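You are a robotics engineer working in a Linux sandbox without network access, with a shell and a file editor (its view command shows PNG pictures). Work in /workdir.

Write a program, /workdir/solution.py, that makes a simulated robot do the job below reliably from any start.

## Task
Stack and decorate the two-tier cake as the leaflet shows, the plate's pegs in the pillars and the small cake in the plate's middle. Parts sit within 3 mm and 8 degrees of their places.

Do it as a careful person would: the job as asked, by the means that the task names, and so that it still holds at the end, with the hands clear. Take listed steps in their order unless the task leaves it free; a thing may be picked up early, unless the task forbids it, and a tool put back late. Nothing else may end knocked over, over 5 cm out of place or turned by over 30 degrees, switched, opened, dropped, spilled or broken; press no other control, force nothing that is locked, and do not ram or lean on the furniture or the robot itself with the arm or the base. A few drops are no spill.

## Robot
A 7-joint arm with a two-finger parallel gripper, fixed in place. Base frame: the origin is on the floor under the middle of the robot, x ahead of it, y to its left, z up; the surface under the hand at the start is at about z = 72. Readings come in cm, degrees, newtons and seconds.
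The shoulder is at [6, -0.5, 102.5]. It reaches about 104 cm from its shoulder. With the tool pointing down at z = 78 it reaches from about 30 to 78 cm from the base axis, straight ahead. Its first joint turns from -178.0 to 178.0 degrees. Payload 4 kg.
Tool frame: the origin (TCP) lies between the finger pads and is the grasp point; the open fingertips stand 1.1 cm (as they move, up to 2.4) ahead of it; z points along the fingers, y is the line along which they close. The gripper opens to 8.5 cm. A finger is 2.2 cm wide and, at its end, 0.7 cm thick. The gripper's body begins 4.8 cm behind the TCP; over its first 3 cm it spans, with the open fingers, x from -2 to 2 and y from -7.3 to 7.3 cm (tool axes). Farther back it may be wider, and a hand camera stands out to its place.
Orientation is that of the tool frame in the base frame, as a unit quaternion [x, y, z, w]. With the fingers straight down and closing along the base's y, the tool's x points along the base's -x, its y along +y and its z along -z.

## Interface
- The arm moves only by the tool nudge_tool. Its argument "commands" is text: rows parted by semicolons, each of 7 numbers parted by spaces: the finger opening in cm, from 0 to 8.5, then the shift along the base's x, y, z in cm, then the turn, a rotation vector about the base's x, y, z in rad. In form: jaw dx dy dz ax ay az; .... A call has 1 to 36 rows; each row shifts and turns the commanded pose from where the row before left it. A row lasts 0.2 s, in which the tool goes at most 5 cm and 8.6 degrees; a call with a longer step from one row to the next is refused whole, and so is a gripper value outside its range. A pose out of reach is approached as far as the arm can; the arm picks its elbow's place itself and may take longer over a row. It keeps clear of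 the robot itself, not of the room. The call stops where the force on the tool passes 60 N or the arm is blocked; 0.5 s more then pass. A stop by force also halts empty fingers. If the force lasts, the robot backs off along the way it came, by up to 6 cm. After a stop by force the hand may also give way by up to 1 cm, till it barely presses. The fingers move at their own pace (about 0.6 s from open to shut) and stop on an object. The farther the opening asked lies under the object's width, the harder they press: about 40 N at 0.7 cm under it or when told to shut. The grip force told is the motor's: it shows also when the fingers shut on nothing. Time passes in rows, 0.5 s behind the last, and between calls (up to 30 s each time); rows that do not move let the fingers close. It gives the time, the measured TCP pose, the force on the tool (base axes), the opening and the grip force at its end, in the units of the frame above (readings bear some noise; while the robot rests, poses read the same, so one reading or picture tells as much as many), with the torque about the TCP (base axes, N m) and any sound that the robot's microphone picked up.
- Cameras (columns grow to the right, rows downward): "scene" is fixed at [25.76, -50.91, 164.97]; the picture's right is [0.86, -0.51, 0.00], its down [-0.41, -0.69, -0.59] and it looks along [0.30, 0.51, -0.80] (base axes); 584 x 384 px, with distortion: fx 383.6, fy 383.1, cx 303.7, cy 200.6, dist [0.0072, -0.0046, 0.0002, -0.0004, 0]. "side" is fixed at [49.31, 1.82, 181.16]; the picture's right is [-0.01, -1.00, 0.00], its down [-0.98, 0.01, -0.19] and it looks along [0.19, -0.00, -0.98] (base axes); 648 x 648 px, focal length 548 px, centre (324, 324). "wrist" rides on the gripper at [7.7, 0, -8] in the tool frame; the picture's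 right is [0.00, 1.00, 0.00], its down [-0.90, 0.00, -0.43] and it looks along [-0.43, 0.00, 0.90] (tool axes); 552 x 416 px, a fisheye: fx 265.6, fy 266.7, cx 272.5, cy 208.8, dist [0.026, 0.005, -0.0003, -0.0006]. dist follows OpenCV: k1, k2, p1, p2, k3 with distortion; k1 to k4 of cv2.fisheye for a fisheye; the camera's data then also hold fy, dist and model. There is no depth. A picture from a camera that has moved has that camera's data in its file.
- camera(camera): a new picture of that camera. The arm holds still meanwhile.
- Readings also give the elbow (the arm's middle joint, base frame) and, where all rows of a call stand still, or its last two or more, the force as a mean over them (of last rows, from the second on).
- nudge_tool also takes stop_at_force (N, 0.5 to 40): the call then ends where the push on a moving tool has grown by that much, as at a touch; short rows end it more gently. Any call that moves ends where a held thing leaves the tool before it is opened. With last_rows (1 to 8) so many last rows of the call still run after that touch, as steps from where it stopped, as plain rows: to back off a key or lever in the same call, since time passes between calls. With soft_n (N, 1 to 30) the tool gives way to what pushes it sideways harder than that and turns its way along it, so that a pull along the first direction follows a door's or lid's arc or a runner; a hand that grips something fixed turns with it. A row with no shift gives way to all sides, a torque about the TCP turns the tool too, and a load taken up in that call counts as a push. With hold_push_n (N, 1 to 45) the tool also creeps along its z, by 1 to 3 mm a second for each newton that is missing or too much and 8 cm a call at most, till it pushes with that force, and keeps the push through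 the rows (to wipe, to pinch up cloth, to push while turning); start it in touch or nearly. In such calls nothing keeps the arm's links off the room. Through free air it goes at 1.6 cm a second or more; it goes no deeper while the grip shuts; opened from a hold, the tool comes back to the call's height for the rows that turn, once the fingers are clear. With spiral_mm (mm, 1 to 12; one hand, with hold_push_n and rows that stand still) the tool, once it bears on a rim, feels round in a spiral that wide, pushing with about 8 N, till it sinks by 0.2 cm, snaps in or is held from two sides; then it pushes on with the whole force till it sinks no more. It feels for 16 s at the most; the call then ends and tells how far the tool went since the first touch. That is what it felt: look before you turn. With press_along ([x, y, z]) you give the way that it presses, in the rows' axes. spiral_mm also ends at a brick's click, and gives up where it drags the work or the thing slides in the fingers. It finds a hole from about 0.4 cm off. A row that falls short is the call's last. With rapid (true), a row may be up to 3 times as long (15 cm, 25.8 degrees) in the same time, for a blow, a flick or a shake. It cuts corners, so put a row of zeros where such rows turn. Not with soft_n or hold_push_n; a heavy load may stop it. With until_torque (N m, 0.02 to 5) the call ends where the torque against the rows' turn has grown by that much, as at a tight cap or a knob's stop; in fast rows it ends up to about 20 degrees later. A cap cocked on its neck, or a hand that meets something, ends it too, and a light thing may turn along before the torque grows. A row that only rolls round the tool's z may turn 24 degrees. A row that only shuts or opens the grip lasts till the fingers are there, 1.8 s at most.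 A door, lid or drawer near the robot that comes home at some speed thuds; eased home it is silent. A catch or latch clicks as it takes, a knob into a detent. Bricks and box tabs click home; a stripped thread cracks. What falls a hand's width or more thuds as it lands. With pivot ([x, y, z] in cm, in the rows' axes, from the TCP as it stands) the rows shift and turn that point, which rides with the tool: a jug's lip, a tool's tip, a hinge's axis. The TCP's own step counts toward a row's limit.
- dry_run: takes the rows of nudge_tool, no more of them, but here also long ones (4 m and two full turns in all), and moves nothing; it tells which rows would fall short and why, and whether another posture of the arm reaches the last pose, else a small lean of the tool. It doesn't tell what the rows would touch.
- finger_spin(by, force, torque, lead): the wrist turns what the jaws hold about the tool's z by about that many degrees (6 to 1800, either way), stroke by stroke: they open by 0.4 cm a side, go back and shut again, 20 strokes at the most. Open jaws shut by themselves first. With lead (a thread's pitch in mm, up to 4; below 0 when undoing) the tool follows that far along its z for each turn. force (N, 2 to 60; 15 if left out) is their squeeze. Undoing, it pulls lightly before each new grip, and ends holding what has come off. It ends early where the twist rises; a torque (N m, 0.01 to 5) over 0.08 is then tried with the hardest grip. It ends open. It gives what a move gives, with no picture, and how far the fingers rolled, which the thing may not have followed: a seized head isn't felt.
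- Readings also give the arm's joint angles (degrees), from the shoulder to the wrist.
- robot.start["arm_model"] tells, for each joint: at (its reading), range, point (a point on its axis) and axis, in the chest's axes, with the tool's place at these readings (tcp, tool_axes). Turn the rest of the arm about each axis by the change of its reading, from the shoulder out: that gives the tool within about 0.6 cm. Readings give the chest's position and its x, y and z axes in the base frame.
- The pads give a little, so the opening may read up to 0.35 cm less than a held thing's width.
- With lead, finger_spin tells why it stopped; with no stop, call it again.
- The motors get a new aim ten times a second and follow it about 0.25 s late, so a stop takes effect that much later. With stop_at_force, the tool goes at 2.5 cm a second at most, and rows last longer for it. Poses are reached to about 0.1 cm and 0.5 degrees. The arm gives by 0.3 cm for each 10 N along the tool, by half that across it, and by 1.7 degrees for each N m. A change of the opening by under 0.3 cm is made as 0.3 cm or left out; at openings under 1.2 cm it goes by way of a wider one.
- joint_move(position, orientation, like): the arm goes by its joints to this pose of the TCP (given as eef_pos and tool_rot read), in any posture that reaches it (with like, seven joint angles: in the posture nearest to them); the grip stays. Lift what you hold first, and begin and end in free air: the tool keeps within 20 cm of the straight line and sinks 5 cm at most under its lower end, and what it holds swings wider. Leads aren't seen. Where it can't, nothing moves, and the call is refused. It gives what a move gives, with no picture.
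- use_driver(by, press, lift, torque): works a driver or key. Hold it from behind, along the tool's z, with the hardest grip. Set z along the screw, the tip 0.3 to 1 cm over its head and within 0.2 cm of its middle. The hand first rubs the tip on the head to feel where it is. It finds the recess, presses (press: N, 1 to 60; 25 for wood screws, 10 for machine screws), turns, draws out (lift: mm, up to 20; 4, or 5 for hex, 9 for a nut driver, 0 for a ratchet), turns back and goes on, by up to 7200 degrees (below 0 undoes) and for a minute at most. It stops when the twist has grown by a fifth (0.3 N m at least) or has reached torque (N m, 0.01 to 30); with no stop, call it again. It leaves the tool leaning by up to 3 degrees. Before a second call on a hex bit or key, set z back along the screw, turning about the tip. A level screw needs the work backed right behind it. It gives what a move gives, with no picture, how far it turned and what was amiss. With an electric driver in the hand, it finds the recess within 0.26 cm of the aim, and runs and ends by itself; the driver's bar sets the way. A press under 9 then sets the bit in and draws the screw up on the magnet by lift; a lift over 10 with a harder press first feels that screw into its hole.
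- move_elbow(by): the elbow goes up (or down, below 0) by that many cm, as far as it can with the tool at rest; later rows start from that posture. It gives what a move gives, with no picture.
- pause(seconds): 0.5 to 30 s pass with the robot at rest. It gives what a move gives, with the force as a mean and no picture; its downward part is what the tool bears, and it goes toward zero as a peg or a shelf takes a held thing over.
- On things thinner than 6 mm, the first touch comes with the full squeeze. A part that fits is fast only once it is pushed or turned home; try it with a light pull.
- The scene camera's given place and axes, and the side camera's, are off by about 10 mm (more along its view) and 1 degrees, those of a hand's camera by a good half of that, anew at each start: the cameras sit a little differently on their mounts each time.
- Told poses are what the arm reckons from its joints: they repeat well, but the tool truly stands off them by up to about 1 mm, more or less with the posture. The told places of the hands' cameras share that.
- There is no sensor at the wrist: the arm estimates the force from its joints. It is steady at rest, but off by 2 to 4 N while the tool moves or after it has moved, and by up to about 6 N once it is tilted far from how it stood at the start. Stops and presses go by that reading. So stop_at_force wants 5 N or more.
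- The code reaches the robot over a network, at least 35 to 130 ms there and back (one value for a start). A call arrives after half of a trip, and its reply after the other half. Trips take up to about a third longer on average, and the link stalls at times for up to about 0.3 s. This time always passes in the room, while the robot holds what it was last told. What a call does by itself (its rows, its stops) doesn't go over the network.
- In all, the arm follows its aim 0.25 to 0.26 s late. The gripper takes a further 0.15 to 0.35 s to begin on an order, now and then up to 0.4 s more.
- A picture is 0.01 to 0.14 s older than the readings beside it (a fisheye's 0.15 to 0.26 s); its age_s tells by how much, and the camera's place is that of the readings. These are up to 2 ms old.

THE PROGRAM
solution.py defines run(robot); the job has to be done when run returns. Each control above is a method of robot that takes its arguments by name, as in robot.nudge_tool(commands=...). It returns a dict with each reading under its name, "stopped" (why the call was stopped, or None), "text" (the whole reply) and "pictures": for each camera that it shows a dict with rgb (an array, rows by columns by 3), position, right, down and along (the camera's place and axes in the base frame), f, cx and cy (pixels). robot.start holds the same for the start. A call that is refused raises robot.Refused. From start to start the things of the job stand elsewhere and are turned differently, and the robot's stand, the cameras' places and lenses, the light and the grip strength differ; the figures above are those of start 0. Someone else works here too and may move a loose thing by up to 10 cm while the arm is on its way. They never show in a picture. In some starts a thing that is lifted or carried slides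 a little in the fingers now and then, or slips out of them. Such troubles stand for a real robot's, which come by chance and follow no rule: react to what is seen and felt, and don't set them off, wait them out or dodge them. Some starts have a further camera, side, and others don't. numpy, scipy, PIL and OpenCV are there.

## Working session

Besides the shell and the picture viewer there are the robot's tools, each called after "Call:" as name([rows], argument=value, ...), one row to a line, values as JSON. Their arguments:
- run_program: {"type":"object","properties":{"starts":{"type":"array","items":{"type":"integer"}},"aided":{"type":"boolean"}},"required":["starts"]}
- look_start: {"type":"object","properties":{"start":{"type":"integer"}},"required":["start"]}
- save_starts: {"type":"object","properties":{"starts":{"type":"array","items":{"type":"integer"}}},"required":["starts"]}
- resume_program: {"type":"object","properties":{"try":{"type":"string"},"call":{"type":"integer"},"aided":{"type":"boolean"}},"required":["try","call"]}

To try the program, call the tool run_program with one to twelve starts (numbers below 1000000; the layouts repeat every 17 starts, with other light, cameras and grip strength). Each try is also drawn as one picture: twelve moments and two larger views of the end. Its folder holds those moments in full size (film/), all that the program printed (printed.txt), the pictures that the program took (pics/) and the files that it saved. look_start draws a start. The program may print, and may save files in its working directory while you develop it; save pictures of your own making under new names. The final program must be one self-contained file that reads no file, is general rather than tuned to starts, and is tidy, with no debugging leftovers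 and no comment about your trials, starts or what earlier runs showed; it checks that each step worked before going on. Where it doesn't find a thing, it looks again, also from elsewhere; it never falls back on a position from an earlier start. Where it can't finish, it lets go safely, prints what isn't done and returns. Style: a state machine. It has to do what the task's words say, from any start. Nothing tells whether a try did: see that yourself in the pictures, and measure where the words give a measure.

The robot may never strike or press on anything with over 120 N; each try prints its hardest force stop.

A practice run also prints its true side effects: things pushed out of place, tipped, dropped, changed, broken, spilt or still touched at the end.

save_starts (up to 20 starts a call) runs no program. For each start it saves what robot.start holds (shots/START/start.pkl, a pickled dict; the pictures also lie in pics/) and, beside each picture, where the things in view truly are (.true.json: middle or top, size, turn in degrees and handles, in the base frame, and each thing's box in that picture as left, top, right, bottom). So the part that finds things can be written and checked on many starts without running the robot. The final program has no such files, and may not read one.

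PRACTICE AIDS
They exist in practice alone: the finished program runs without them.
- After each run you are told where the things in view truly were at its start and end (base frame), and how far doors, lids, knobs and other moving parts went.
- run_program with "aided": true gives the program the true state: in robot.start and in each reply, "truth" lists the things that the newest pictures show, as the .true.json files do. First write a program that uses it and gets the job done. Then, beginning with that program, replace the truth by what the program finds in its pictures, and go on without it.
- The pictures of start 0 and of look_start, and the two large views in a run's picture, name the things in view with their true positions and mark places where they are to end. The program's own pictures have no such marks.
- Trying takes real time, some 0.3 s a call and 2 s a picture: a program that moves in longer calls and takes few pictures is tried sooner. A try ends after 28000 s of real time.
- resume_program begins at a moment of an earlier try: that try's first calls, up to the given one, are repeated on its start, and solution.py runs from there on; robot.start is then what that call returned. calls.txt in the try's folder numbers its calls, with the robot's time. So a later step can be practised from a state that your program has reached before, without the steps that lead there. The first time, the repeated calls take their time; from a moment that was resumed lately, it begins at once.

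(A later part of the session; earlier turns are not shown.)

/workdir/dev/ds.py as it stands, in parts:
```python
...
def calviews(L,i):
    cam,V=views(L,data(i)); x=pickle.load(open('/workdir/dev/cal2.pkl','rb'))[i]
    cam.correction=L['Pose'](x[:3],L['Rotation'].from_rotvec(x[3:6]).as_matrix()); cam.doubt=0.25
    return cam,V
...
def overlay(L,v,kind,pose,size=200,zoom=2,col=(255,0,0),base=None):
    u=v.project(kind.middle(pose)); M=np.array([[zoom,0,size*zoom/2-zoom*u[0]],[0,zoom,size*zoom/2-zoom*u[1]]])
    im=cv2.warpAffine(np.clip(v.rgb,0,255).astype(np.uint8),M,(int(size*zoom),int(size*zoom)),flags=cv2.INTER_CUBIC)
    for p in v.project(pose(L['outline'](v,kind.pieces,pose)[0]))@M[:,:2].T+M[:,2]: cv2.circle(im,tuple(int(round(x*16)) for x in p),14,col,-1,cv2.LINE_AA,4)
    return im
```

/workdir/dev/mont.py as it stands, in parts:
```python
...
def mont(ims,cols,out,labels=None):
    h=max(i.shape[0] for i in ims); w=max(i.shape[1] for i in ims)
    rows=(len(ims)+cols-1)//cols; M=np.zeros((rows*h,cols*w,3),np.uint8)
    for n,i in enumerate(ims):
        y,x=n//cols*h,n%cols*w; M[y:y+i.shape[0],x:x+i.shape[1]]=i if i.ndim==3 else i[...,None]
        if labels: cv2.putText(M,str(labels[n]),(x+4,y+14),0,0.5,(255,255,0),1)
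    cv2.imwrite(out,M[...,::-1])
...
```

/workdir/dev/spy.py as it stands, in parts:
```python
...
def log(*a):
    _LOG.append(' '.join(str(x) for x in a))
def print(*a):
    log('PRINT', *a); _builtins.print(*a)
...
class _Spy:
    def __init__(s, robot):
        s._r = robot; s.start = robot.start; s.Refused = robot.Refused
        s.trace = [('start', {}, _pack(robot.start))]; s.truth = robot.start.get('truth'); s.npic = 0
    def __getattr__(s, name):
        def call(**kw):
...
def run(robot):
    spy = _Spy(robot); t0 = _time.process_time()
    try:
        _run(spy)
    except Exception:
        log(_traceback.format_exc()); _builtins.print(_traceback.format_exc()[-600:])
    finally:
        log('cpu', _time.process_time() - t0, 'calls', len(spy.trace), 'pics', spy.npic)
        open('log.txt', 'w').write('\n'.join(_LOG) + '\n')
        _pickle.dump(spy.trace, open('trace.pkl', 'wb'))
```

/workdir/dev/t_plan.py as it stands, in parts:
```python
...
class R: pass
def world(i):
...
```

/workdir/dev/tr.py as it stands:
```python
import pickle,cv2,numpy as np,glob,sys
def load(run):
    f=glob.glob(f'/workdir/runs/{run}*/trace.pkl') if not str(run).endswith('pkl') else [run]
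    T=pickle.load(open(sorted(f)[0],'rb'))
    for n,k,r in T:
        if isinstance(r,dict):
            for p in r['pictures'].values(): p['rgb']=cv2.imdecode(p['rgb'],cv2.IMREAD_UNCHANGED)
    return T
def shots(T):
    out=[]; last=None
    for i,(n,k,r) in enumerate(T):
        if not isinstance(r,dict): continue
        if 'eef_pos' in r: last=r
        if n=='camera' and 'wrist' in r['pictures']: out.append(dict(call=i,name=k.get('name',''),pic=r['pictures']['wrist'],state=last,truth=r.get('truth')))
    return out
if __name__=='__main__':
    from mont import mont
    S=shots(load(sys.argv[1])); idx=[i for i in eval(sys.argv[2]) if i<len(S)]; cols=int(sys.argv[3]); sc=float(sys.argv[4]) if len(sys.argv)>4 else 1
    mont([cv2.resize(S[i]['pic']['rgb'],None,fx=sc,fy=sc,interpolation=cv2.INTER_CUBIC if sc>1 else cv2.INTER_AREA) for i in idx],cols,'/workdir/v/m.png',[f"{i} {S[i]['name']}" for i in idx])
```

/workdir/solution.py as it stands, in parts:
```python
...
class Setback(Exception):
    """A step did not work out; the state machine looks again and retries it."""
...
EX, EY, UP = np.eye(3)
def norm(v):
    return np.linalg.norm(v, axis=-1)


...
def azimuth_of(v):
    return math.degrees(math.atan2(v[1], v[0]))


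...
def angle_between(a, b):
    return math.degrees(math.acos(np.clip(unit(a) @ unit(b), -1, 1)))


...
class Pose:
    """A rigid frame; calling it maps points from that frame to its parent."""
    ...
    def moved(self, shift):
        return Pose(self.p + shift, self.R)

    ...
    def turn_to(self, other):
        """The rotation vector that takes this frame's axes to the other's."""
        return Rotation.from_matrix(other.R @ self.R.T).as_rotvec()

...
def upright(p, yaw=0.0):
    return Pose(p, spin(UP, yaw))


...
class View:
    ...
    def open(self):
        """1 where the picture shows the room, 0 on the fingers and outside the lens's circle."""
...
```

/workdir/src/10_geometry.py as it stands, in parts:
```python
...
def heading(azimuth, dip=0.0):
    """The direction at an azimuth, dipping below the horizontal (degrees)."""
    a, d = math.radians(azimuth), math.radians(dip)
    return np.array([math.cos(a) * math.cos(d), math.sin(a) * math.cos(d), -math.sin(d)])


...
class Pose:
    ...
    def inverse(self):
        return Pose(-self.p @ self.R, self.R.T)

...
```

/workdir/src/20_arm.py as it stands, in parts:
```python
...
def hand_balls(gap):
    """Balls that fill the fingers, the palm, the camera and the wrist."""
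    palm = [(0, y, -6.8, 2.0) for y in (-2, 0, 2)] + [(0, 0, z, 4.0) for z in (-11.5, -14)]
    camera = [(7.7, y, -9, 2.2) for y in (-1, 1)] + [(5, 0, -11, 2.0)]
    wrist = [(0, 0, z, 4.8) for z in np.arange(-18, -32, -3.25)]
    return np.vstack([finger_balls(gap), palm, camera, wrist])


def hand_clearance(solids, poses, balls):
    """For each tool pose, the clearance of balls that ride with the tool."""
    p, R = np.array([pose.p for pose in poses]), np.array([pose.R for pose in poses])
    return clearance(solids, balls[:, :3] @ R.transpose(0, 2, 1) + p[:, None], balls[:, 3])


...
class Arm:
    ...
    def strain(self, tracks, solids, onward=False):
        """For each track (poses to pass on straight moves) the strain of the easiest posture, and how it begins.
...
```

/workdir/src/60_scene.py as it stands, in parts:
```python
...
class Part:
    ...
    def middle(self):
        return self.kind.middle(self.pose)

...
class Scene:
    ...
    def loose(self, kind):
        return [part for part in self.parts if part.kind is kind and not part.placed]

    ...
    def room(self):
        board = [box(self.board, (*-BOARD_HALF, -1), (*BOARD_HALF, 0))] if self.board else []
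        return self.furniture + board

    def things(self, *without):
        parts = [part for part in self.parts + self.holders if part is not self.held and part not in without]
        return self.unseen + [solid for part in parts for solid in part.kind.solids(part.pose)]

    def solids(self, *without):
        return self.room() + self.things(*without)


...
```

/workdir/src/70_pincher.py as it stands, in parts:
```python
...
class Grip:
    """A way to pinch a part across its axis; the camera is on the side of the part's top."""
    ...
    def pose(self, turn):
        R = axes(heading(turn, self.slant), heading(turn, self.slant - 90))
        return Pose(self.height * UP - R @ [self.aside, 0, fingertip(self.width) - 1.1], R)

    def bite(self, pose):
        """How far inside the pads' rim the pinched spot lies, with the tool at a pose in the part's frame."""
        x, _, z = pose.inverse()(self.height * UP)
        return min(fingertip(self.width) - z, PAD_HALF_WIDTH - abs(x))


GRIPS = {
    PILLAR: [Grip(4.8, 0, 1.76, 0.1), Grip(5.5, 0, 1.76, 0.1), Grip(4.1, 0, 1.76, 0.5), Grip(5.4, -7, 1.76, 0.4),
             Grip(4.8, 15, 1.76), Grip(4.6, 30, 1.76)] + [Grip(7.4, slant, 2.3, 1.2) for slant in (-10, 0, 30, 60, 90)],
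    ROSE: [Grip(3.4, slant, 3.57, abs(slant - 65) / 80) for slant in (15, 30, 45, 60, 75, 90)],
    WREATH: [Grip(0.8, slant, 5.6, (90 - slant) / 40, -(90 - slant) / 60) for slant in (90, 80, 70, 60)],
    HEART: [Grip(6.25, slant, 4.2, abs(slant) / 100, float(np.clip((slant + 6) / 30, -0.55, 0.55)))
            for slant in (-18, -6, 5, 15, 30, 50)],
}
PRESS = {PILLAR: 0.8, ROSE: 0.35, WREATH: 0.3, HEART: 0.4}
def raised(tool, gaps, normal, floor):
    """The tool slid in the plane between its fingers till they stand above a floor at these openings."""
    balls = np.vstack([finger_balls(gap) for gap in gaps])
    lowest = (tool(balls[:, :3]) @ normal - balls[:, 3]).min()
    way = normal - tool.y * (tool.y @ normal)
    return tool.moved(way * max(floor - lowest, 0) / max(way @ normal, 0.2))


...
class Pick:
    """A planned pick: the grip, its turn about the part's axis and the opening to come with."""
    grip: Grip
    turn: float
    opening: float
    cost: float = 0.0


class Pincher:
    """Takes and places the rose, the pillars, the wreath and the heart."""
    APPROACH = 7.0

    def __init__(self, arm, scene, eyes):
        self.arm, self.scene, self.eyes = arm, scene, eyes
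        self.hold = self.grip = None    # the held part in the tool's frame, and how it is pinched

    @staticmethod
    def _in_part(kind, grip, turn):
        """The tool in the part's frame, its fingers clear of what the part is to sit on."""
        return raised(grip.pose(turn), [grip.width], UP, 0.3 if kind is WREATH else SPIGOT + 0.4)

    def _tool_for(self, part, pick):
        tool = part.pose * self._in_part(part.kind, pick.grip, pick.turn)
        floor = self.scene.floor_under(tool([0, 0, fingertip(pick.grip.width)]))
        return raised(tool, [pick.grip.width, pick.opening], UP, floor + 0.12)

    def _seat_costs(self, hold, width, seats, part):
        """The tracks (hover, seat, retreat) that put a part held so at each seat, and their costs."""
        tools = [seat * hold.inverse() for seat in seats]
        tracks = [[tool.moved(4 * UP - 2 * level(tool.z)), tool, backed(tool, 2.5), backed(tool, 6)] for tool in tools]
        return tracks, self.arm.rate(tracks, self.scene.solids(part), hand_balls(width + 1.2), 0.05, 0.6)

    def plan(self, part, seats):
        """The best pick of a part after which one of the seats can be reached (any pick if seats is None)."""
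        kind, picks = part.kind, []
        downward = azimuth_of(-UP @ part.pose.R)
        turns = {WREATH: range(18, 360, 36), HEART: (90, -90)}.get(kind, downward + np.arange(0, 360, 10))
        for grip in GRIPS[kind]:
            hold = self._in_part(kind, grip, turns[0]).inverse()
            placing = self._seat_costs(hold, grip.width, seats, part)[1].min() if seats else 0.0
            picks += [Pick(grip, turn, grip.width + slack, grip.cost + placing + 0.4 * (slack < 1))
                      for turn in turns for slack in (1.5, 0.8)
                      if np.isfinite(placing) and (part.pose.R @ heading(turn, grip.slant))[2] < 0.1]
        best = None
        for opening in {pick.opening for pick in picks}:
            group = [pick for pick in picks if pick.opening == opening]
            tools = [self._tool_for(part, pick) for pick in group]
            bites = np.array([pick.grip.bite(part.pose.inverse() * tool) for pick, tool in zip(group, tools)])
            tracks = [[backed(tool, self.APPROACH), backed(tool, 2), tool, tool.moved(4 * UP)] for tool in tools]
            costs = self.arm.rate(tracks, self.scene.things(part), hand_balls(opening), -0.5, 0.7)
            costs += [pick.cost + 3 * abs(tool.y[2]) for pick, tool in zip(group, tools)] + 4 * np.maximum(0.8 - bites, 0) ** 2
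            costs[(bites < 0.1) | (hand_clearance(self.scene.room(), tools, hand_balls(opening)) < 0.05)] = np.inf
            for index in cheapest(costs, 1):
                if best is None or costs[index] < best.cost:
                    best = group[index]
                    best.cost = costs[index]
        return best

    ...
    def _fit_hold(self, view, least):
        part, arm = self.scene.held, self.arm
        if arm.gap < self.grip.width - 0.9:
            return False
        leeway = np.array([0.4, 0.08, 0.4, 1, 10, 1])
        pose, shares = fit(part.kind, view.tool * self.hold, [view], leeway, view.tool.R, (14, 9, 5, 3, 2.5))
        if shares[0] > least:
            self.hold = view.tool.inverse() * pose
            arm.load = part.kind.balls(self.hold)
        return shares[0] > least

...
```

```bash
cd /workdir && cat > dev/t_heart.py <<'E'
from t_plan import *
ims=[]
for i in range(17):
    job=world(i); s=job.scene; P=job.pincher; h=s.loose(HEART)[0]
    s.parts=[p for p in s.parts if p.kind in(LARGE,HEART)]
    out=f'{i} mid {h.middle} z {h.pose.z} x {h.pose.x} '
    for g in GRIPS[HEART][1:3]:
        for turn in (90,-90):
            if (h.pose.R@heading(turn,g.slant))[2]>0.1: continue
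            t=P._tool_for(h,Pick(g,turn,5.0))
            out+=f'| a{g.slant} bite {g.bite(h.pose.inverse()*t):.2f} cl {hand_clearance(s.things(h),[t],hand_balls(5.0))[0]:.2f} rm {hand_clearance(s.room(),[t],hand_balls(5.0))[0]:.2f} st {job.arm.strain([[t]],s.solids())[0][0]:.1f}'
    print(out)
    cam,V=calviews(L,i); v=[v for v in V if v.name=='heart topper'][0]
    ims.append(overlay(L,v,HEART,h.pose,160,2))
mont(ims,6,'v/m.png',list(range(17)))
E
PYTHONPATH=dev python3 dev/t_heart.py
```

```text
Traceback (most recent call last):
  File "/workdir/dev/t_heart.py", line 1, in <module>
    from t_plan import *
  File "/workdir/dev/t_plan.py", line 2, in <module>
    from ds import *
  File "/workdir/dev/ds.py", line 2, in <module>
    import numpy as np, cv2
ModuleNotFoundError: No module named 'cv2'
```

View /workdir/v/m.png

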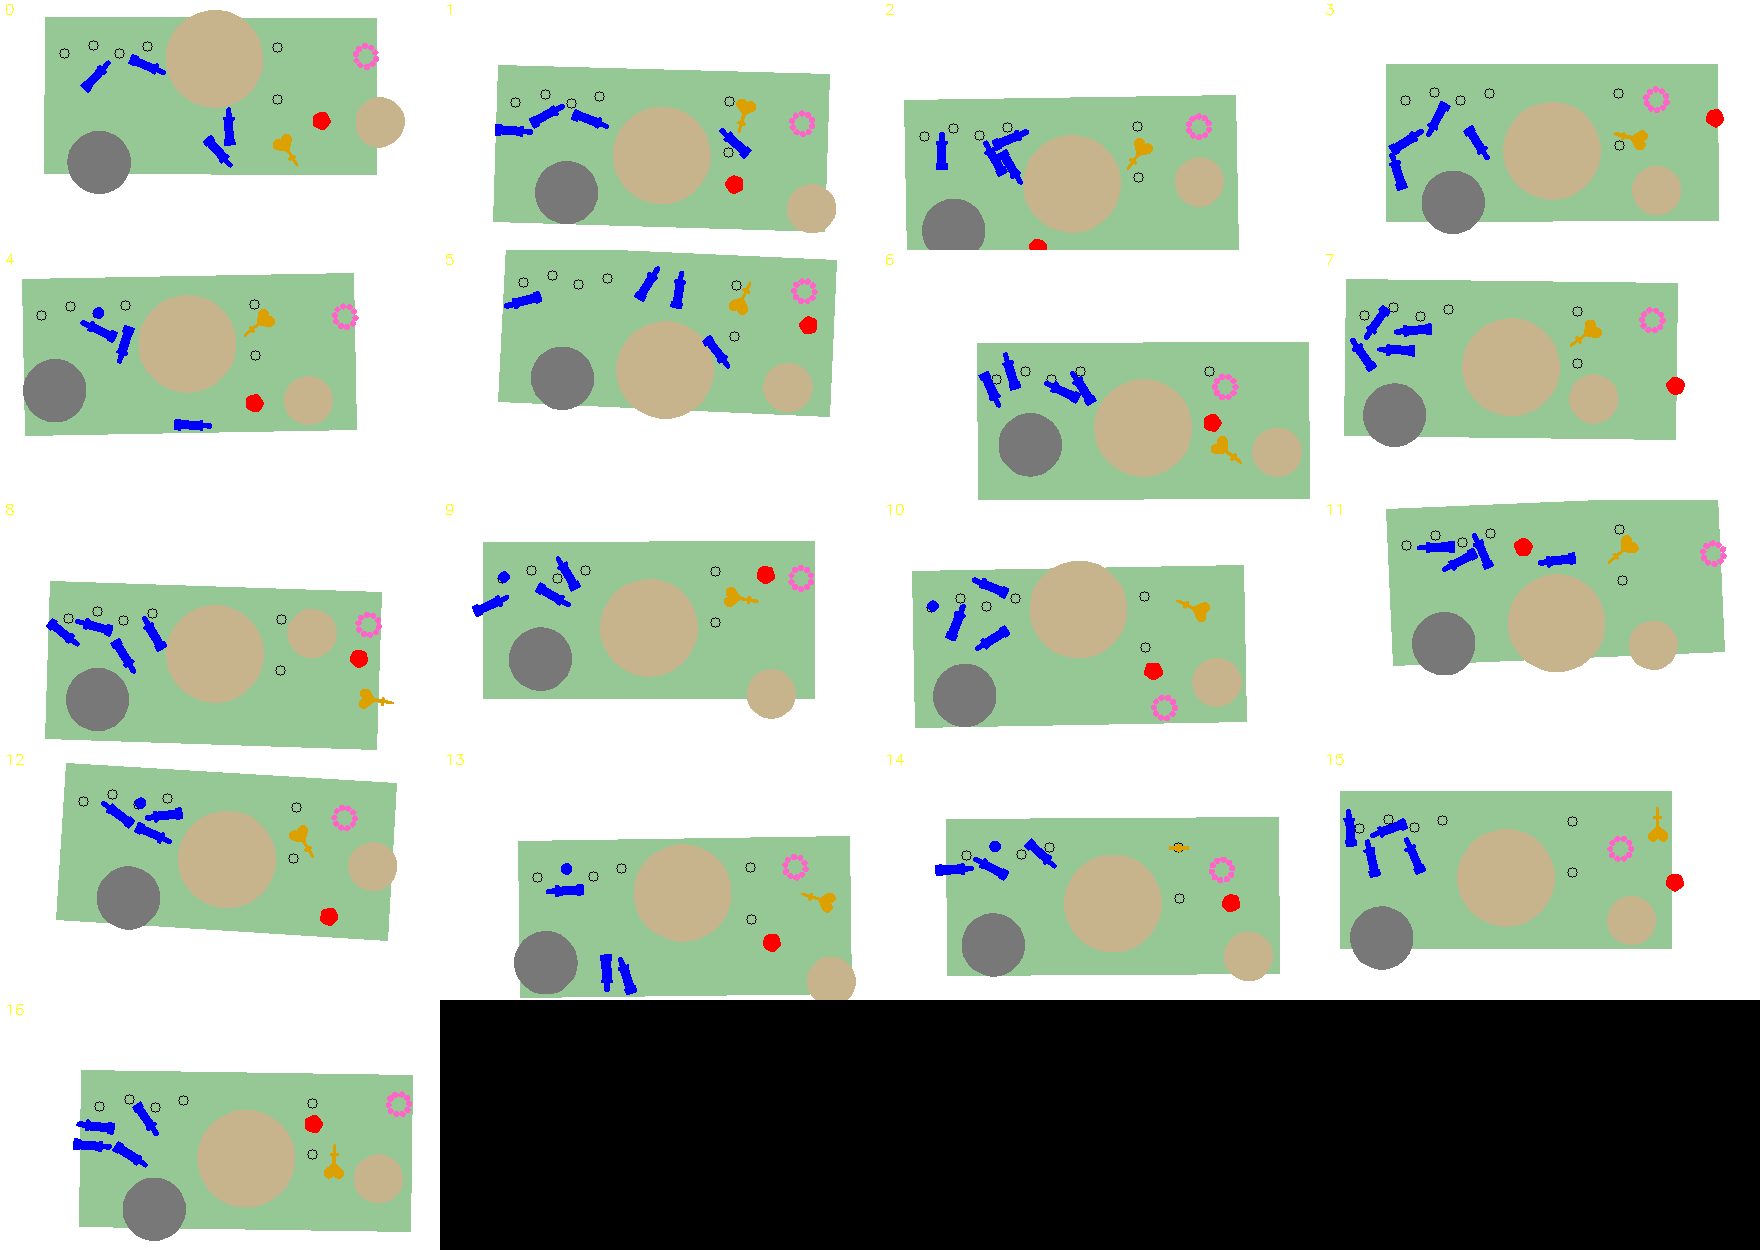

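```bash
cd /workdir && python3 dev/t_heart.py
```

```text
0 mid [ 52.26 -19.87  73.78] z [ 0.85  0.52 -0.08] x [-0.53  0.85 -0.05] | a-6 bite 0.28 cl 5.97 rm 0.23 st 0.1| a5 bite 0.21 cl 4.02 rm 0.22 st 0.1
1 mid [ 59.89 -22.92  73.72] z [ 0.96 -0.26 -0.06] x [0.26 0.96 0.07] | a-6 bite 0.19 cl -0.63 rm 0.22 st 0.1| a5 bite 0.15 cl -0.59 rm 0.21 st 0.1
2 mid [ 51.37 -12.82  73.89] z [ 0.83 -0.55 -0.09] x [0.56 0.83 0.05] | a-6 bite 0.38 cl 0.53 rm 0.23 st 0.1| a5 bite 0.29 cl 0.83 rm 0.22 st 0.1
3 mid [ 55.42 -24.55  73.79] z [-0.26 -0.96 -0.09] x [ 0.96 -0.27  0.12] | a-6 bite 0.08 cl 2.22 rm 0.20 st 0.2| a5 bite 0.01 cl 1.69 rm 0.20 st 0.1
4 mid [ 68.87 -13.12  73.73] z [ 0.63 -0.77 -0.08] x [0.77 0.64 0.01] | a-6 bite 0.34 cl -0.41 rm 0.24 st 0.1| a5 bite 0.27 cl -0.42 rm 0.24 st 0.1
5 mid [ 74.99 -22.98  73.83] z [-0.9   0.42 -0.08] x [-0.43 -0.89  0.13] | a-6 bite 0.10 cl 2.01 rm 0.19 st 1.0| a5 bite 0.04 cl 1.51 rm 0.19 st 0.7
6 mid [ 41.18 -32.82  73.85] z [ 0.62  0.78 -0.07] x [-0.78  0.62 -0.1 ] | a-6 bite 0.24 cl 1.97 rm 0.21 st 0.1| a5 bite 0.18 cl 0.40 rm 0.21 st 0.1
7 mid [ 66.59 -14.33  73.85] z [ 0.6  -0.8  -0.08] x [0.8  0.59 0.05] | a-6 bite 0.36 cl 0.54 rm 0.23 st 0.1| a5 bite 0.29 cl 0.53 rm 0.22 st 0.1
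8 mid [ 41.71 -38.91  73.49] z [0.16 0.99 0.04] x [-0.98  0.16 -0.12] | a-6 bite -0.01 cl 13.99 rm 0.20 st 0.4| a5 bite 0.09 cl 11.80 rm 0.20 st 0.3
9 mid [ 63.76 -22.65  73.75] z [ 0.16  0.98 -0.09] x [-0.99  0.16 -0.  ] | a-6 bite 0.37 cl 1.42 rm 0.25 st 0.2| a5 bite 0.29 cl 1.21 rm 0.24 st 0.2
10 mid [ 61.9  -24.93  73.88] z [-0.4  -0.91 -0.07] x [ 0.91 -0.4   0.1 ] | a-6 bite 0.25 cl 8.61 rm 0.21 st 0.1| a5 bite 0.19 cl 8.98 rm 0.20 st 0.1
11 mid [ 74.02 -22.42  73.8 ] z [ 0.65 -0.76 -0.07] x [ 0.75  0.65 -0.11] | a-6 bite 0.16 cl -0.61 rm 0.20 st inf| a5 bite 0.11 cl -0.66 rm 0.20 st inf
12 mid [ 65.   -23.26  73.74] z [ 0.86  0.51 -0.06] x [-0.51  0.86  0.01] | a-6 bite 0.39 cl 1.84 rm 0.24 st 0.1| a5 bite 0.35 cl 1.49 rm 0.24 st 0.1
13 mid [ 52.94 -39.11  73.8 ] z [-0.32 -0.94 -0.08] x [ 0.94 -0.33  0.1 ] | a-6 bite 0.17 cl 12.67 rm 0.21 st 0.1| a5 bite 0.10 cl 12.98 rm 0.21 st 0.1
14 mid [ 63.89 -22.13  77.06] z [ 0.02 -0.04  1.  ] x [-0.   -1.   -0.04] | a-6 bite 1.10 cl -0.54 rm -0.25 st inf| a5 bite 0.73 cl 0.13 rm 3.62 st 0.2| a5 bite 0.73 cl 3.26 rm -22.42 st inf
15 mid [ 69.07 -30.57  73.77] z [-1.   -0.03 -0.09] x [ 0.03 -1.   -0.01] | a-6 bite 0.36 cl 12.64 rm 0.25 st 0.5| a5 bite 0.28 cl 12.80 rm 0.25 st 0.3
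16 mid [ 50.18 -29.64  73.91] z [-1.    0.04 -0.07] x [-0.05 -0.99  0.12] | a-6 bite 0.22 cl 1.60 rm 0.20 st 0.3| a5 bite 0.17 cl 1.46 rm 0.19 st 0.4
```

```bash
cd /workdir && python3 - <<'E'
s=open('src/70_pincher.py').read()
s=s.replace('''            for slant in (-18, -6, 5, 15, 30, 50)],
}''','''            for slant in (-18, -6, 5, 15, 30, 50)] + [Grip(2.2, slant, 1.6, 1.5) for slant in (-25, -6, 15)],
}''')
s=s.replace('''    """A planned pick: the grip, its turn about the part's axis and the opening to come with."""
    grip: Grip
    turn: float
    opening: float
    cost: float = 0.0
''','''    """A planned pick: the grip, the tool in the part's frame and the opening to come with."""
    grip: Grip
    pose: Pose
    opening: float
    cost: float
''')
a=s.index("    @staticmethod\n    def _in_part"); b=s.index("        floor = self.scene.floor_under")
s=s[:a]+'''    def _tool_for(self, part, pick):
        tool = part.pose * pick.pose
'''+s[b:]
a=s.index("        kind, picks = part.kind, []"); b=s.index("        best = None\n")
s=s[:a]+'''        kind, picks = part.kind, []
        turns = azimuth_of(-UP @ part.pose.R) + np.arange(0, 360, 10)
        if kind is WREATH:
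            turns = range(18, 360, 36)
        elif kind is HEART:
            turns = (90, -90) if part.pose.z[2] > 0.8 else turns[:1]
        for grip in GRIPS[kind]:
            pose, placing = grip.pose(0), 0.0
            if seats:
                pose = raised(pose, [grip.width], UP, 0.3 if kind is WREATH else SPIGOT + 0.4)
                hold = (upright((0, 0, 0), turns[0]) * pose).inverse()
                placing = self._seat_costs(hold, grip.width, seats, part)[1].min()
            picks += [Pick(grip, upright((0, 0, 0), turn) * pose, grip.width + slack, grip.cost + placing + 0.4 * (slack < 1))
                      for turn in turns for slack in (1.5, 0.8)
                      if np.isfinite(placing) and (part.pose.R @ heading(turn, grip.slant))[2] < 0.1]
'''+s[b:]
s=s.replace("hand_balls(opening), -0.5, 0.7)","hand_balls(opening), -0.5 if kind is PILLAR else 0, 0.7)")
s=s.replace("leeway = np.array([0.4, 0.08, 0.4, 1, 10, 1])","leeway = np.array([0.4, 0.08, 0.4, 5 if part.kind is HEART else 1, 10, 2])")
open('src/70_pincher.py','w').write(s)
E
cat > dev/hooks.py <<'E'


# ---- development hooks
_TN = {'pillar': 'cake pillar', 'heart': 'heart topper', 'rose': 'sugar rose', 'wreath': 'sugar wreath', 'small cake': 'small iced cake', 'separator plate': 'separator plate', 'large cake': 'large iced cake'}
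_SPY = [None]
def _err(kind, pose):
    T = [t for t in (_SPY[0].truth or []) if t['name'] == _TN.get(kind.name)]
    m = kind.middle(pose); s = f'at {m} tilt {angle_between(pose.z, UP):.0f}'
    if T:
        t = min(T, key=lambda t: norm(t['centre'] - m)); s += f" err {m - t['centre']} true tilt {t['tilt']} yaw {t['yaw']}"
    return s
def _hook(cls, name, after=None, before=None):
    if not hasattr(cls, name): return
    f = getattr(cls, name)
    def g(self, *a, **k):
        if before: before(self, *a, **k)
        r = f(self, *a, **k)
        if after: after(self, r, *a, **k)
        return r
    setattr(cls, name, g)
_fit = fit; _QUIET = [0]; _FITS = []
def fit(kind, guess, views, *a, **k):
    pose, shares = _fit(kind, guess, views, *a, **k)
    if not _QUIET[0] and kind is not HOLDER:
        log(f'@   fit {kind.name} pics {[getattr(v, "n", None) for v in views]} shares {shares} moved {kind.middle(pose) - kind.middle(guess)} turn {np.degrees(norm(guess.turn_to(pose))):.1f}', _err(kind, pose))
        _SPY[0].notes.append(('fit', kind.name, [v.n for v in views], (guess.p, guess.R), (pose.p, pose.R), shares))
    return pose, shares
_dot_offsets = dot_offsets
def dot_offsets(view, points, within):
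    o = _dot_offsets(view, points, within); log(f'@   dots pic {view.n} z {points[0][2]:.1f}', str(o[:, :2].round(2).tolist()).replace('[nan, nan]', '-')); return o
_calibrate = calibrate
def calibrate(camera, views, top):
    t = _calibrate(camera, views, top); c = camera.correction
    _SPY[0].notes.append(('cal', c.p, c.R)); log('@ calibrated', c.p, np.degrees(Pose().turn_to(c)), _err(LARGE, t.moved(-LARGE_HEIGHT * UP)), 'yaw %.1f z %.2f' % (azimuth_of(t.x), t.p[2])); return t
_hook(Camera, 'look', after=lambda s, v: setattr(v, 'n', _SPY[0].npic - 1))
_hook(Search, 'find', before=lambda s, k: _QUIET.__setitem__(0, 1), after=lambda s, r, k: (_QUIET.__setitem__(0, 0), log('@   found', k.name, r and _err(k, r))))
_hook(Pincher, 'take', before=lambda s, p, *a: log('@ take', p.kind.name, p.middle))
_hook(Pincher, 'plan', after=lambda s, r, p, seats: log('@   plan', p.kind.name, p.middle, bool(seats), r and (r.grip.height, r.grip.slant, r.opening, round(r.cost, 2))))
_hook(Pincher, 'put', before=lambda s, *a: log('@ put'))
_hook(Arm, 'pinch', after=lambda s, r, *a: log('@   pinch', r, s.gap, s.squeeze))
_hook(Arm, 'feel', after=lambda s, r, goal, *a, **k: log('@   feel', r, 'off', s.pose.p - goal.p, s.force, s.stopped))
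_setback = Setback.__init__
Setback.__init__ = lambda s, *a: (_setback(s, *a), log('@ SETBACK', *a))[0]
E
python3 - <<'E'
s=open('/workdir/dev/spy.py').read()
s=s.replace("s.npic = 0\n","s.npic = 0; s.notes = []\n",1)
s=s.replace("spy = _Spy(robot); t0","spy = _SPY[0] = _Spy(robot); t0")
s=s.replace("_pickle.dump(spy.trace, open('trace.pkl', 'wb'))","_pickle.dump(spy.trace, open('trace.pkl', 'wb')); _pickle.dump(spy.notes, open('notes.pkl', 'wb'))")
open('/workdir/dev/spy.py','w').write(s)
E
cat > dev/build.sh <<'E'
#!/bin/sh
cd /workdir && cat src/*.py dev/spy.py dev/hooks.py "$@" > solution.py && python3 -m py_compile solution.py && wc -l solution.py
E
chmod +x dev/build.sh; dev/build.sh; python3 dev/t_plan.py "[1,3,4,5,8,11]"
```

```text
1504 solution.py
1 yaw -92 rose[g3.4 a75 o5.1 c0.5] [g4.6 a30 o3.3 c0.5] [g4.8 a15 o3.3 c0.5] [g4.6 a30 o3.3 c0.7] [g7.4 a0 o3.8 c2.1] wr[g0.8 a90 o7.1 c0.6] heartNONENONE 5s
3 yaw -90 rose[g3.4 a75 o5.1 c0.4] [g4.6 a30 o3.3 c0.4] [g4.8 a15 o3.3 c0.5] [g4.8 a15 o3.3 c0.6] [g4.8 a15 o3.3 c1.0] wr[g0.8 a90 o7.1 c0.6] heart[g6.25 a-6 o5.7 c1.4]NONE 6s
4 yaw 95 rose[g3.4 a75 o5.1 c0.4] [g4.6 a30 o3.3 c0.4] [g4.6 a30 o3.3 c0.5] [g5.5 a0 o3.3 c0.7] [g4.8 a0 o3.3 c1.2] wr[g0.8 a80 o7.1 c1.2] heartNONENONE 5s
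5 yaw 175 rose[g3.4 a75 o5.1 c0.4] [g4.6 a30 o3.3 c0.7] [g4.8 a15 o3.3 c0.7] [g4.8 a15 o3.3 c1.8] [g5.5 a0 o3.3 c1.9] wr[g0.8 a70 o7.1 c1.5] heartNONE[g6.25 a5 o5.7 c2.1] 5s
8 yaw 87 rose[g3.4 a75 o5.1 c0.3] [g4.8 a0 o3.3 c0.7] [g4.8 a15 o3.3 c0.9] [g5.5 a0 o2.6 c1.8] [g4.8 a15 o2.6 c2.1] wr[g0.8 a90 o7.1 c0.5] heart[g6.25 a5 o5.7 c1.3]NONE 6s
11 yaw 87 rose[g3.4 a75 o5.1 c0.4] [g4.8 a15 o3.3 c1.2] [g4.8 a15 o3.3 c1.4] [g4.8 a15 o3.3 c0.9] [g7.4 a0 o3.8 c1.9] wr[g0.8 a70 o7.1 c1.5] heartNONENONE 6s
```

Call:
run_program(starts=[3,4], aided=true)

```text
start 3: the program ran to its end; ended at 122 s after 80 calls; force stops 0; side effects: none; picture: runs/026_start3/film.png
truly, at the start (base frame, cm): large iced cake middle [52.5, -7.5, 76.8], turned -90.0 degrees; cake pillar middle [54.0, 8.6, 74.1], turned 124.0 degrees; cake pillar middle [48.1, 26.2, 74.1], turned -73.0 degrees; cake pillar middle [59.2, 17.6, 74.1], turned 61.0 degrees; cake pillar middle [54.7, 24.0, 74.1], turned -147.0 degrees; sugar rose middle [59.6, -42.9, 75.3], turned -32.0 degrees; separator plate middle [41.3, 14.0, 73.7], turned -81.0 degrees; small iced cake middle [43.9, -30.3, 75.6], turned -41.0 degrees; sugar wreath middle [63.6, -30.2, 73.6], turned -69.0 degrees; heart topper middle [55.4, -24.4, 73.7], turned -14.0 degrees; green prep board middle [54.0, -7.5, 73.6], turned -90.0 degrees
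truly, at the end (base frame, cm): large iced cake middle [52.5, -7.5, 76.8], turned -90.0 degrees; cake pillar middle [54.0, 8.6, 74.1], turned 124.0 degrees; cake pillar middle [48.1, 26.2, 74.1], turned -73.0 degrees; cake pillar middle [59.2, 17.6, 74.1], turned 61.0 degrees; cake pillar middle [54.7, 24.0, 74.1], turned -147.0 degrees; sugar rose middle [53.9, -34.6, 45.5], turned -82.0 degrees; separator plate middle [41.3, 14.0, 73.7], turned -81.0 degrees; small iced cake middle [43.9, -30.3, 75.6], turned -41.0 degrees; sugar wreath middle [63.6, -30.2, 73.6], turned -69.0 degrees; heart topper middle [55.4, -24.4, 73.7], turned -14.0 degrees; sugared doughnut middle [62.0, -67.1, 88.8]; sugared doughnut middle [52.8, -66.9, 88.8]; cooking apple middle [58.5, -61.7, 66.6], turned 2.0 degrees; pasta roller crank middle [85.3, -34.5, 92.8], turned to -0.0 degrees (shut 0.0, open 360.0); cooking apple middle [47.1, -62.4, 66.6], turned -8.0 degrees; doughnut tray middle [57.5, -73.0, 87.8], turned -90.0 degrees
truly, parts that move: pasta roller crank turns from 0 (shut) to 360 (open) degrees: -0 at the start, -0 to -0 on the way, -0 at the end; cooking apple basket slides from 0 (shut) to 250 (open) mm: 0 at the start, 0 to 0 on the way, 0 at the end
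(), 1.5, 3), solids)
    ~~~~~~~~~~~~~~~~~~~~~~~^^^^^^^^^^^^^^^^^^^^^^^^^^^^^^^^^^^^^^^^^^^^^^^^^^^^^^^^^^^^^^^^^^^^^^^^^^^^^^^^^
  File "solution.py", line 371, in travel_to_best
    self._swing(start, end, tracks[index][0] if end is way[-1] else self.kinematics.pose(end))
    ~~~~~~~~~~~^^^^^^^^^^^^^^^^^^^^^^^^^^^^^^^^^^^^^^^^^^^^^^^^^^^^^^^^^^^^^^^^^^^^^^^^^^^^^^^
  File "solution.py", line 426, in _swing
    raise Setback(f'the arm stopped on its way ({self.stopped})')
<run_path>.Setback: the arm stopped on its way (the held thing left the tool; the commanded pose is now the measured one)

start 4: the program ran to its end; ended at 135 s after 96 calls; force stops 0; side effects: cake rose is still touched; picture: runs/026_start4/film.png
truly, at the start (base frame, cm): large iced cake middle [64.9, 2.2, 76.8], turned 95.0 degrees; cake pillar middle [64.6, 15.9, 74.1], turned 74.0 degrees; cake pillar middle [67.9, 21.6, 74.1], turned -25.0 degrees; cake pillar middle [71.6, 21.5, 77.2], turned -89.0 degrees; cake pillar middle [47.2, 0.9, 74.1], turned 178.0 degrees; sugar rose middle [52.0, -12.4, 75.3], turned -89.0 degrees; separator plate middle [54.7, 31.0, 73.7], turned 114.0 degrees; small iced cake middle [52.6, -24.1, 75.6], turned 60.0 degrees; sugar wreath middle [70.8, -32.1, 73.6], turned 119.0 degrees; heart topper middle [68.9, -13.0, 73.7], turned 39.0 degrees; green prep board middle [62.4, 1.8, 73.6], turned -89.0 degrees
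truly, at the end (base frame, cm): large iced cake middle [64.9, 2.2, 76.8], turned 95.0 degrees; cake pillar middle [64.6, 15.9, 74.1], turned 74.0 degrees; cake pillar middle [67.9, 21.6, 74.1], turned -25.0 degrees; cake pillar middle [71.6, 21.5, 77.2], turned -89.0 degrees; cake pillar middle [47.2, 0.9, 74.1], turned 178.0 degrees; sugar rose middle [64.9, 2.2, 84.9], turned -51.0 degrees; separator plate middle [54.7, 31.0, 73.7], turned 114.0 degrees; small iced cake middle [52.6, -24.1, 75.6], turned 60.0 degrees; sugar wreath middle [70.8, -32.1, 73.6], turned 119.0 degrees; heart topper middle [68.9, -13.0, 73.7], turned 39.0 degrees; green prep board middle [62.4, 1.8, 73.6], turned -89.0 degrees; two-tier cake leaflet middle [98.0, 13.4, 100.6], turned -88.0 degrees; pasta roller crank middle [95.3, -24.5, 92.8], turned to -0.0 degrees (shut 0.0, open 360.0)
truly, parts that move: pasta roller crank turns from 0 (shut) to 360 (open) degrees: -0 at the start, -0 to -0 on the way, -0 at the end
cent call last):
  File "solution.py", line 1455, in run
    _run(spy)
    ~~~~^^^^^
  File "solution.py", line 1418, in run
    Job(robot).run()
    ~~~~~~~~~~~~~~^^
  File "solution.py", line 1407, in run
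    pincher.put(scene.large, turned_seats(scene.holes()[0] - SPIGOT * UP, range(0, 360, 15)))
    ~~~~~~~~~~~^^^^^^^^^^^^^^^^^^^^^^^^^^^^^^^^^^^^^^^^^^^^^^^^^^^^^^^^^^^^^^^^^^^^^^^^^^^^^^
  File "solution.py", line 1478, in g
    r = f(self, *a, **k)
  File "solution.py", line 1372, in put
    raise Setback(f'the {part.kind.name} does not go in')
<run_path>.Setback: the rose does not go in
```

```bash
cd /workdir && wc -l src/*.py | tail -1; for r in 026_start3 026_start4; do echo == $r; grep -v '^  #.*camera' runs/$r/log.txt | sed -n '/calibrated/,/SETBACK/p' | cut -c1-200 | grep -v found | tail -32; done; grep found runs/026*/log.txt | cut -d@ -f2 | cut -c1-150
```

```text
 1418 total
== 026_start3
@ calibrated [ 0.59 -0.12  0.56] [ 0.58  0.09 -0.06] at [52.49 -7.53 76.86] tilt 0 err [-0.01 -0.03  0.06] true tilt 0 yaw -90.0 yaw -0.1 z 80.72
@   fit large cake pics [4, 3, 1, 2] shares [0.95 0.98 0.63 0.5 ] moved [-0.01  0.    0.09] turn 0.0 at [52.48 -7.53 76.95] tilt 0 err [-0.02 -0.03  0.15] true tilt 0 yaw -90.0
@ take rose [ 59.55 -42.91  75.55]
  #57 joint t=92.5 p=[51.62, -0.68, 92.72] gap=8.53/0.0 F=[-1.2, 1.4, 0.3] 
  #58 joint t=95.0 p=[59.56, -36.08, 92.65] gap=8.53/0.1 F=[-1.0, 2.8, 2.1] 
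  #59 joint t=96.5 p=[59.54, -36.05, 80.21] gap=8.53/0.1 F=[0.8, 1.5, 0.8] 
  #60 nudge t=97.3 p=[59.6, -36.0, 80.23] gap=8.53/0.1 F=[1.1, 1.4, 1.4] 
  #63 joint t=101.3 p=[59.52, -39.04, 82.88] gap=8.53/0.0 F=[1.5, 1.2, 1.0] 
  #64 nudge t=102.1 p=[59.55, -39.01, 82.91] gap=8.53/0.0 F=[-1.0, 1.1, 3.4] 
@   fit rose pics [13, 14] shares [0.81 0.79] moved [-0.01 -0.05  0.02] turn 2.1 at [ 59.55 -42.96  75.57] tilt 2 err [-0.05 -0.06  0.27] true tilt 0 yaw -32.0
@   plan rose [ 59.55 -42.96  75.57] True (3.4, 75, 5.07, np.float64(0.25))
  #67 nudge t=105.5 p=[59.57, -38.98, 82.89] gap=5.13/0.1 F=[0.3, 0.9, 3.6] 
  #68 joint t=106.9 p=[59.54, -38.94, 88.86] gap=5.13/0.0 F=[0.3, 1.1, 1.0] 
  #69 joint t=110.0 p=[57.84, -41.3, 88.79] gap=5.13/0.1 F=[0.6, 1.9, 1.7] 
  #70 joint t=111.1 p=[57.84, -41.26, 84.83] gap=5.13/0.0 F=[-0.6, 2.1, 1.5] 
  #71 nudge t=111.8 p=[57.85, -41.26, 84.91] gap=5.13/0.0 F=[1.1, 2.2, 1.4] 
@   fit rose pics [13, 14, 15] shares [0.75 0.86 0.95] moved [-0.02  0.03  0.03] turn 1.9 at [ 59.53 -42.93  75.61] tilt 1 err [-0.07 -0.03  0.31] true tilt 0 yaw -32.0
  #74 nudge t=114.0 p=[58.67, -42.21, 81.59] gap=5.13/0.1 F=[-1.0, 1.2, 2.5] 
  #75 nudge t=116.2 p=[59.25, -42.76, 78.19] gap=5.13/0.1 F=[-0.6, 3.4, 3.3] 
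@   feel False off [-0.03 -0.02  0.01] [-0.6  3.4  3.3] None
  #76 nudge t=117.4 p=[59.25, -42.79, 78.26] gap=3.51/6.4 F=[-0.5, 3.3, 3.7] 
@   pinch True 3.51 6.2
  #78 nudge t=119.9 p=[59.22, -42.78, 81.29] gap=3.51/6.8 F=[-1.7, 3.3, -1.1] 
  #79 nudge t=120.9 p=[59.28, -42.8, 84.28] gap=3.21/0.1 F=[1.4, 1.3, 2.2] 
  #80 joint t=122.0 p=[59.29, -42.8, 84.23] gap=3.21/0.1 F=[1.4, 1.3, 2.1] the held thing left the tool; the commanded pose is now the measured one
@ SETBACK the arm stopped on its way (the held thing left the tool; the commanded pose is now the measured one)
== 026_start4
  #65 nudge t=99.7 p=[51.1, -12.9, 83.73] gap=8.51/0.2 F=[0.2, 0.2, 1.5] 
@   fit rose pics [13, 14] shares [0.89 0.79] moved [-0.04 -0.03  0.  ] turn 3.1 at [ 52.03 -12.41  75.53] tilt 2 err [ 0.03 -0.01  0.23] true tilt 0 yaw -89.0
@   fit small cake pics [13, 14] shares [0.96 0.73] moved [-0.05 -0.08  0.04] turn 2.3 at [ 52.63 -24.19  75.79] tilt 3 err [ 0.03 -0.09  0.19] true tilt 0 yaw 60.0
@   plan rose [ 52.03 -12.41  75.53] True (3.4, 75, 5.07, np.float64(0.3))
  #68 nudge t=102.8 p=[51.09, -12.91, 83.71] gap=5.12/0.0 F=[0.3, 0.2, 1.6] 
  #69 joint t=107.5 p=[50.86, -11.03, 84.93] gap=5.12/0.0 F=[-1.5, -0.8, 1.6] 
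  #70 nudge t=108.3 p=[50.91, -11.2, 84.95] gap=5.12/0.1 F=[-0.8, 0.0, 1.6] 
@   fit rose pics [13, 14, 15] shares [0.89 0.79 0.97] moved [-0.01 -0.    0.01] turn 0.5 at [ 52.02 -12.41  75.54] tilt 3 err [ 0.02 -0.01  0.24] true tilt 0 yaw -89.0
  #73 nudge t=110.4 p=[51.45, -11.71, 81.49] gap=5.12/0.1 F=[0.3, 0.1, 1.8] 
  #74 nudge t=112.4 p=[51.93, -12.25, 78.14] gap=5.12/0.1 F=[-1.1, -1.2, 1.8] 
@   feel False off [ 0.02 -0.01  0.01] [-1.1 -1.2  1.8] None
  #75 nudge t=113.6 p=[51.92, -12.25, 78.14] gap=3.46/6.7 F=[-1.1, -1.1, 1.8] 
@   pinch True 3.46 6.7
  #77 nudge t=116.0 p=[51.94, -12.27, 81.18] gap=3.46/7.2 F=[-0.8, -1.9, 0.3] 
  #78 nudge t=117.1 p=[51.93, -12.28, 84.15] gap=3.46/6.9 F=[0.4, -1.3, -0.4] 
  #79 joint t=118.4 p=[53.03, -12.44, 82.17] gap=3.46/6.7 F=[-1.3, -0.1, 1.0] 
  #80 nudge t=119.2 p=[53.01, -12.43, 82.19] gap=3.46/6.8 F=[-1.3, -0.1, 1.0] 
@   fit rose pics [16] shares [0.89] moved [-0.08  0.04 -0.08] turn 2.5 at [ 53.02 -12.56  79.51] tilt 5 err [-0.08  0.04  0.11] true tilt 0 yaw -89.0
@ put
  #83 joint t=122.0 p=[52.99, -12.43, 91.87] gap=3.46/6.8 F=[-1.8, -1.2, -0.9] 
  #84 joint t=124.2 p=[64.03, 2.39, 91.81] gap=3.46/7.1 F=[-0.3, -1.5, -0.5] 
  #85 joint t=125.3 p=[63.97, 2.39, 87.73] gap=3.46/6.9 F=[-0.2, -2.6, 0.3] 
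  #86 nudge t=126.0 p=[63.93, 2.37, 87.87] gap=3.46/6.5 F=[-0.5, -2.0, 0.6] 
@   dots pic 17 z 80.8 [-, [-0.03, -0.01], -, -, [-0.03, -0.03]]
  #89 nudge t=128.0 p=[64.53, 2.18, 87.35] gap=3.46/7.0 F=[-0.2, 0.1, 1.0] 
  #90 nudge t=128.9 p=[64.49, 2.22, 86.34] gap=3.46/7.1 F=[0.3, -0.5, 0.8] 
  #91 nudge t=129.7 p=[64.58, 2.29, 86.32] gap=3.46/6.7 F=[0.5, -0.3, 0.4] 
  #92 nudge t=130.4 p=[64.58, 2.3, 86.34] gap=3.46/6.9 F=[0.6, -0.4, 0.4] 
  #95 nudge t=133.7 p=[64.62, 2.25, 85.5] gap=3.46/6.6 F=[0.1, 0.4, -0.1] stopped in row 8: the force on the tool changed by as much as was asked; the commanded pose now lies on the row's line, as far
@   feel True off [ 0.07 -0.01  1.61] [ 0.1  0.4 -0.1] stopped in row 8: the force on the tool changed by as much as was asked; the commanded pose now lies on the row's line, as far along as the tool 
  #96 nudge t=134.9 p=[64.5, 2.23, 87.35] gap=3.46/6.1 F=[-1.0, 0.1, 0.2] 
@ SETBACK the rose does not go in
   found small cake at [ 43.85 -30.32  75.72] tilt 0 err [-0.05 -0.02  0.12] true tilt 0 yaw -41.0
   found separator plate at [41.37 13.97 73.85] tilt 1 err [ 0.07 -0.03  0.15] true tilt 0 yaw -81.0
   found rose at [ 59.55 -42.91  75.55] tilt 3 err [-0.05 -0.01  0.25] true tilt 0 yaw -32.0
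   found wreath at [ 63.53 -30.23  73.69] tilt 2 err [-0.07 -0.03  0.09] true tilt 0 yaw -69.0
   found heart at [ 55.33 -24.43  73.84] tilt 95 err [-0.07 -0.03  0.14] true tilt 96 yaw -14.0
   found pillar at [54.01  8.59 74.31] tilt 91 err [ 0.01 -0.01  0.21] true tilt 91 yaw 124.0
   found pillar at [59.21 17.49 74.28] tilt 91 err [ 0.01 -0.11  0.18] true tilt 91 yaw 61.0
   found pillar at [48.24 26.13 74.39] tilt 92 err [ 0.14 -0.07  0.29] true tilt 91 yaw -73.0
   found pillar at [54.8  23.91 74.25] tilt 91 err [ 0.1  -0.09  0.15] true tilt 91 yaw -147.0
   found small cake at [ 52.67 -24.11  75.75] tilt 1 err [ 0.07 -0.01  0.15] true tilt 0 yaw 60.0
   found separator plate at [54.75 31.01 73.85] tilt 0 err [0.05 0.01 0.15] true tilt 0 yaw 114.0
   found rose at [ 52.07 -12.38  75.52] tilt 3 err [0.07 0.02 0.22] true tilt 0 yaw -89.0
   found wreath at [ 70.79 -32.08  73.85] tilt 2 err [-0.01  0.02  0.25] true tilt 0 yaw 119.0
   found heart at [ 68.88 -13.02  73.88] tilt 95 err [-0.02 -0.02  0.18] true tilt 96 yaw 39.0
   found pillar at [47.2   0.91 74.3 ] tilt 91 err [-0.    0.01  0.2 ] true tilt 91 yaw 178.0
   found pillar at [67.88 21.61 74.3 ] tilt 90 err [-0.02  0.01  0.2 ] true tilt 91 yaw -25.0
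   found pillar at [64.67 15.95 74.3 ] tilt 91 err [0.07 0.05 0.2 ] true tilt 91 yaw 74.0
   found pillar None
```

```bash
cd /workdir && python3 dev/tr.py 026_start4 "range(13,22)" 3 1
```

```text
(no output)
```

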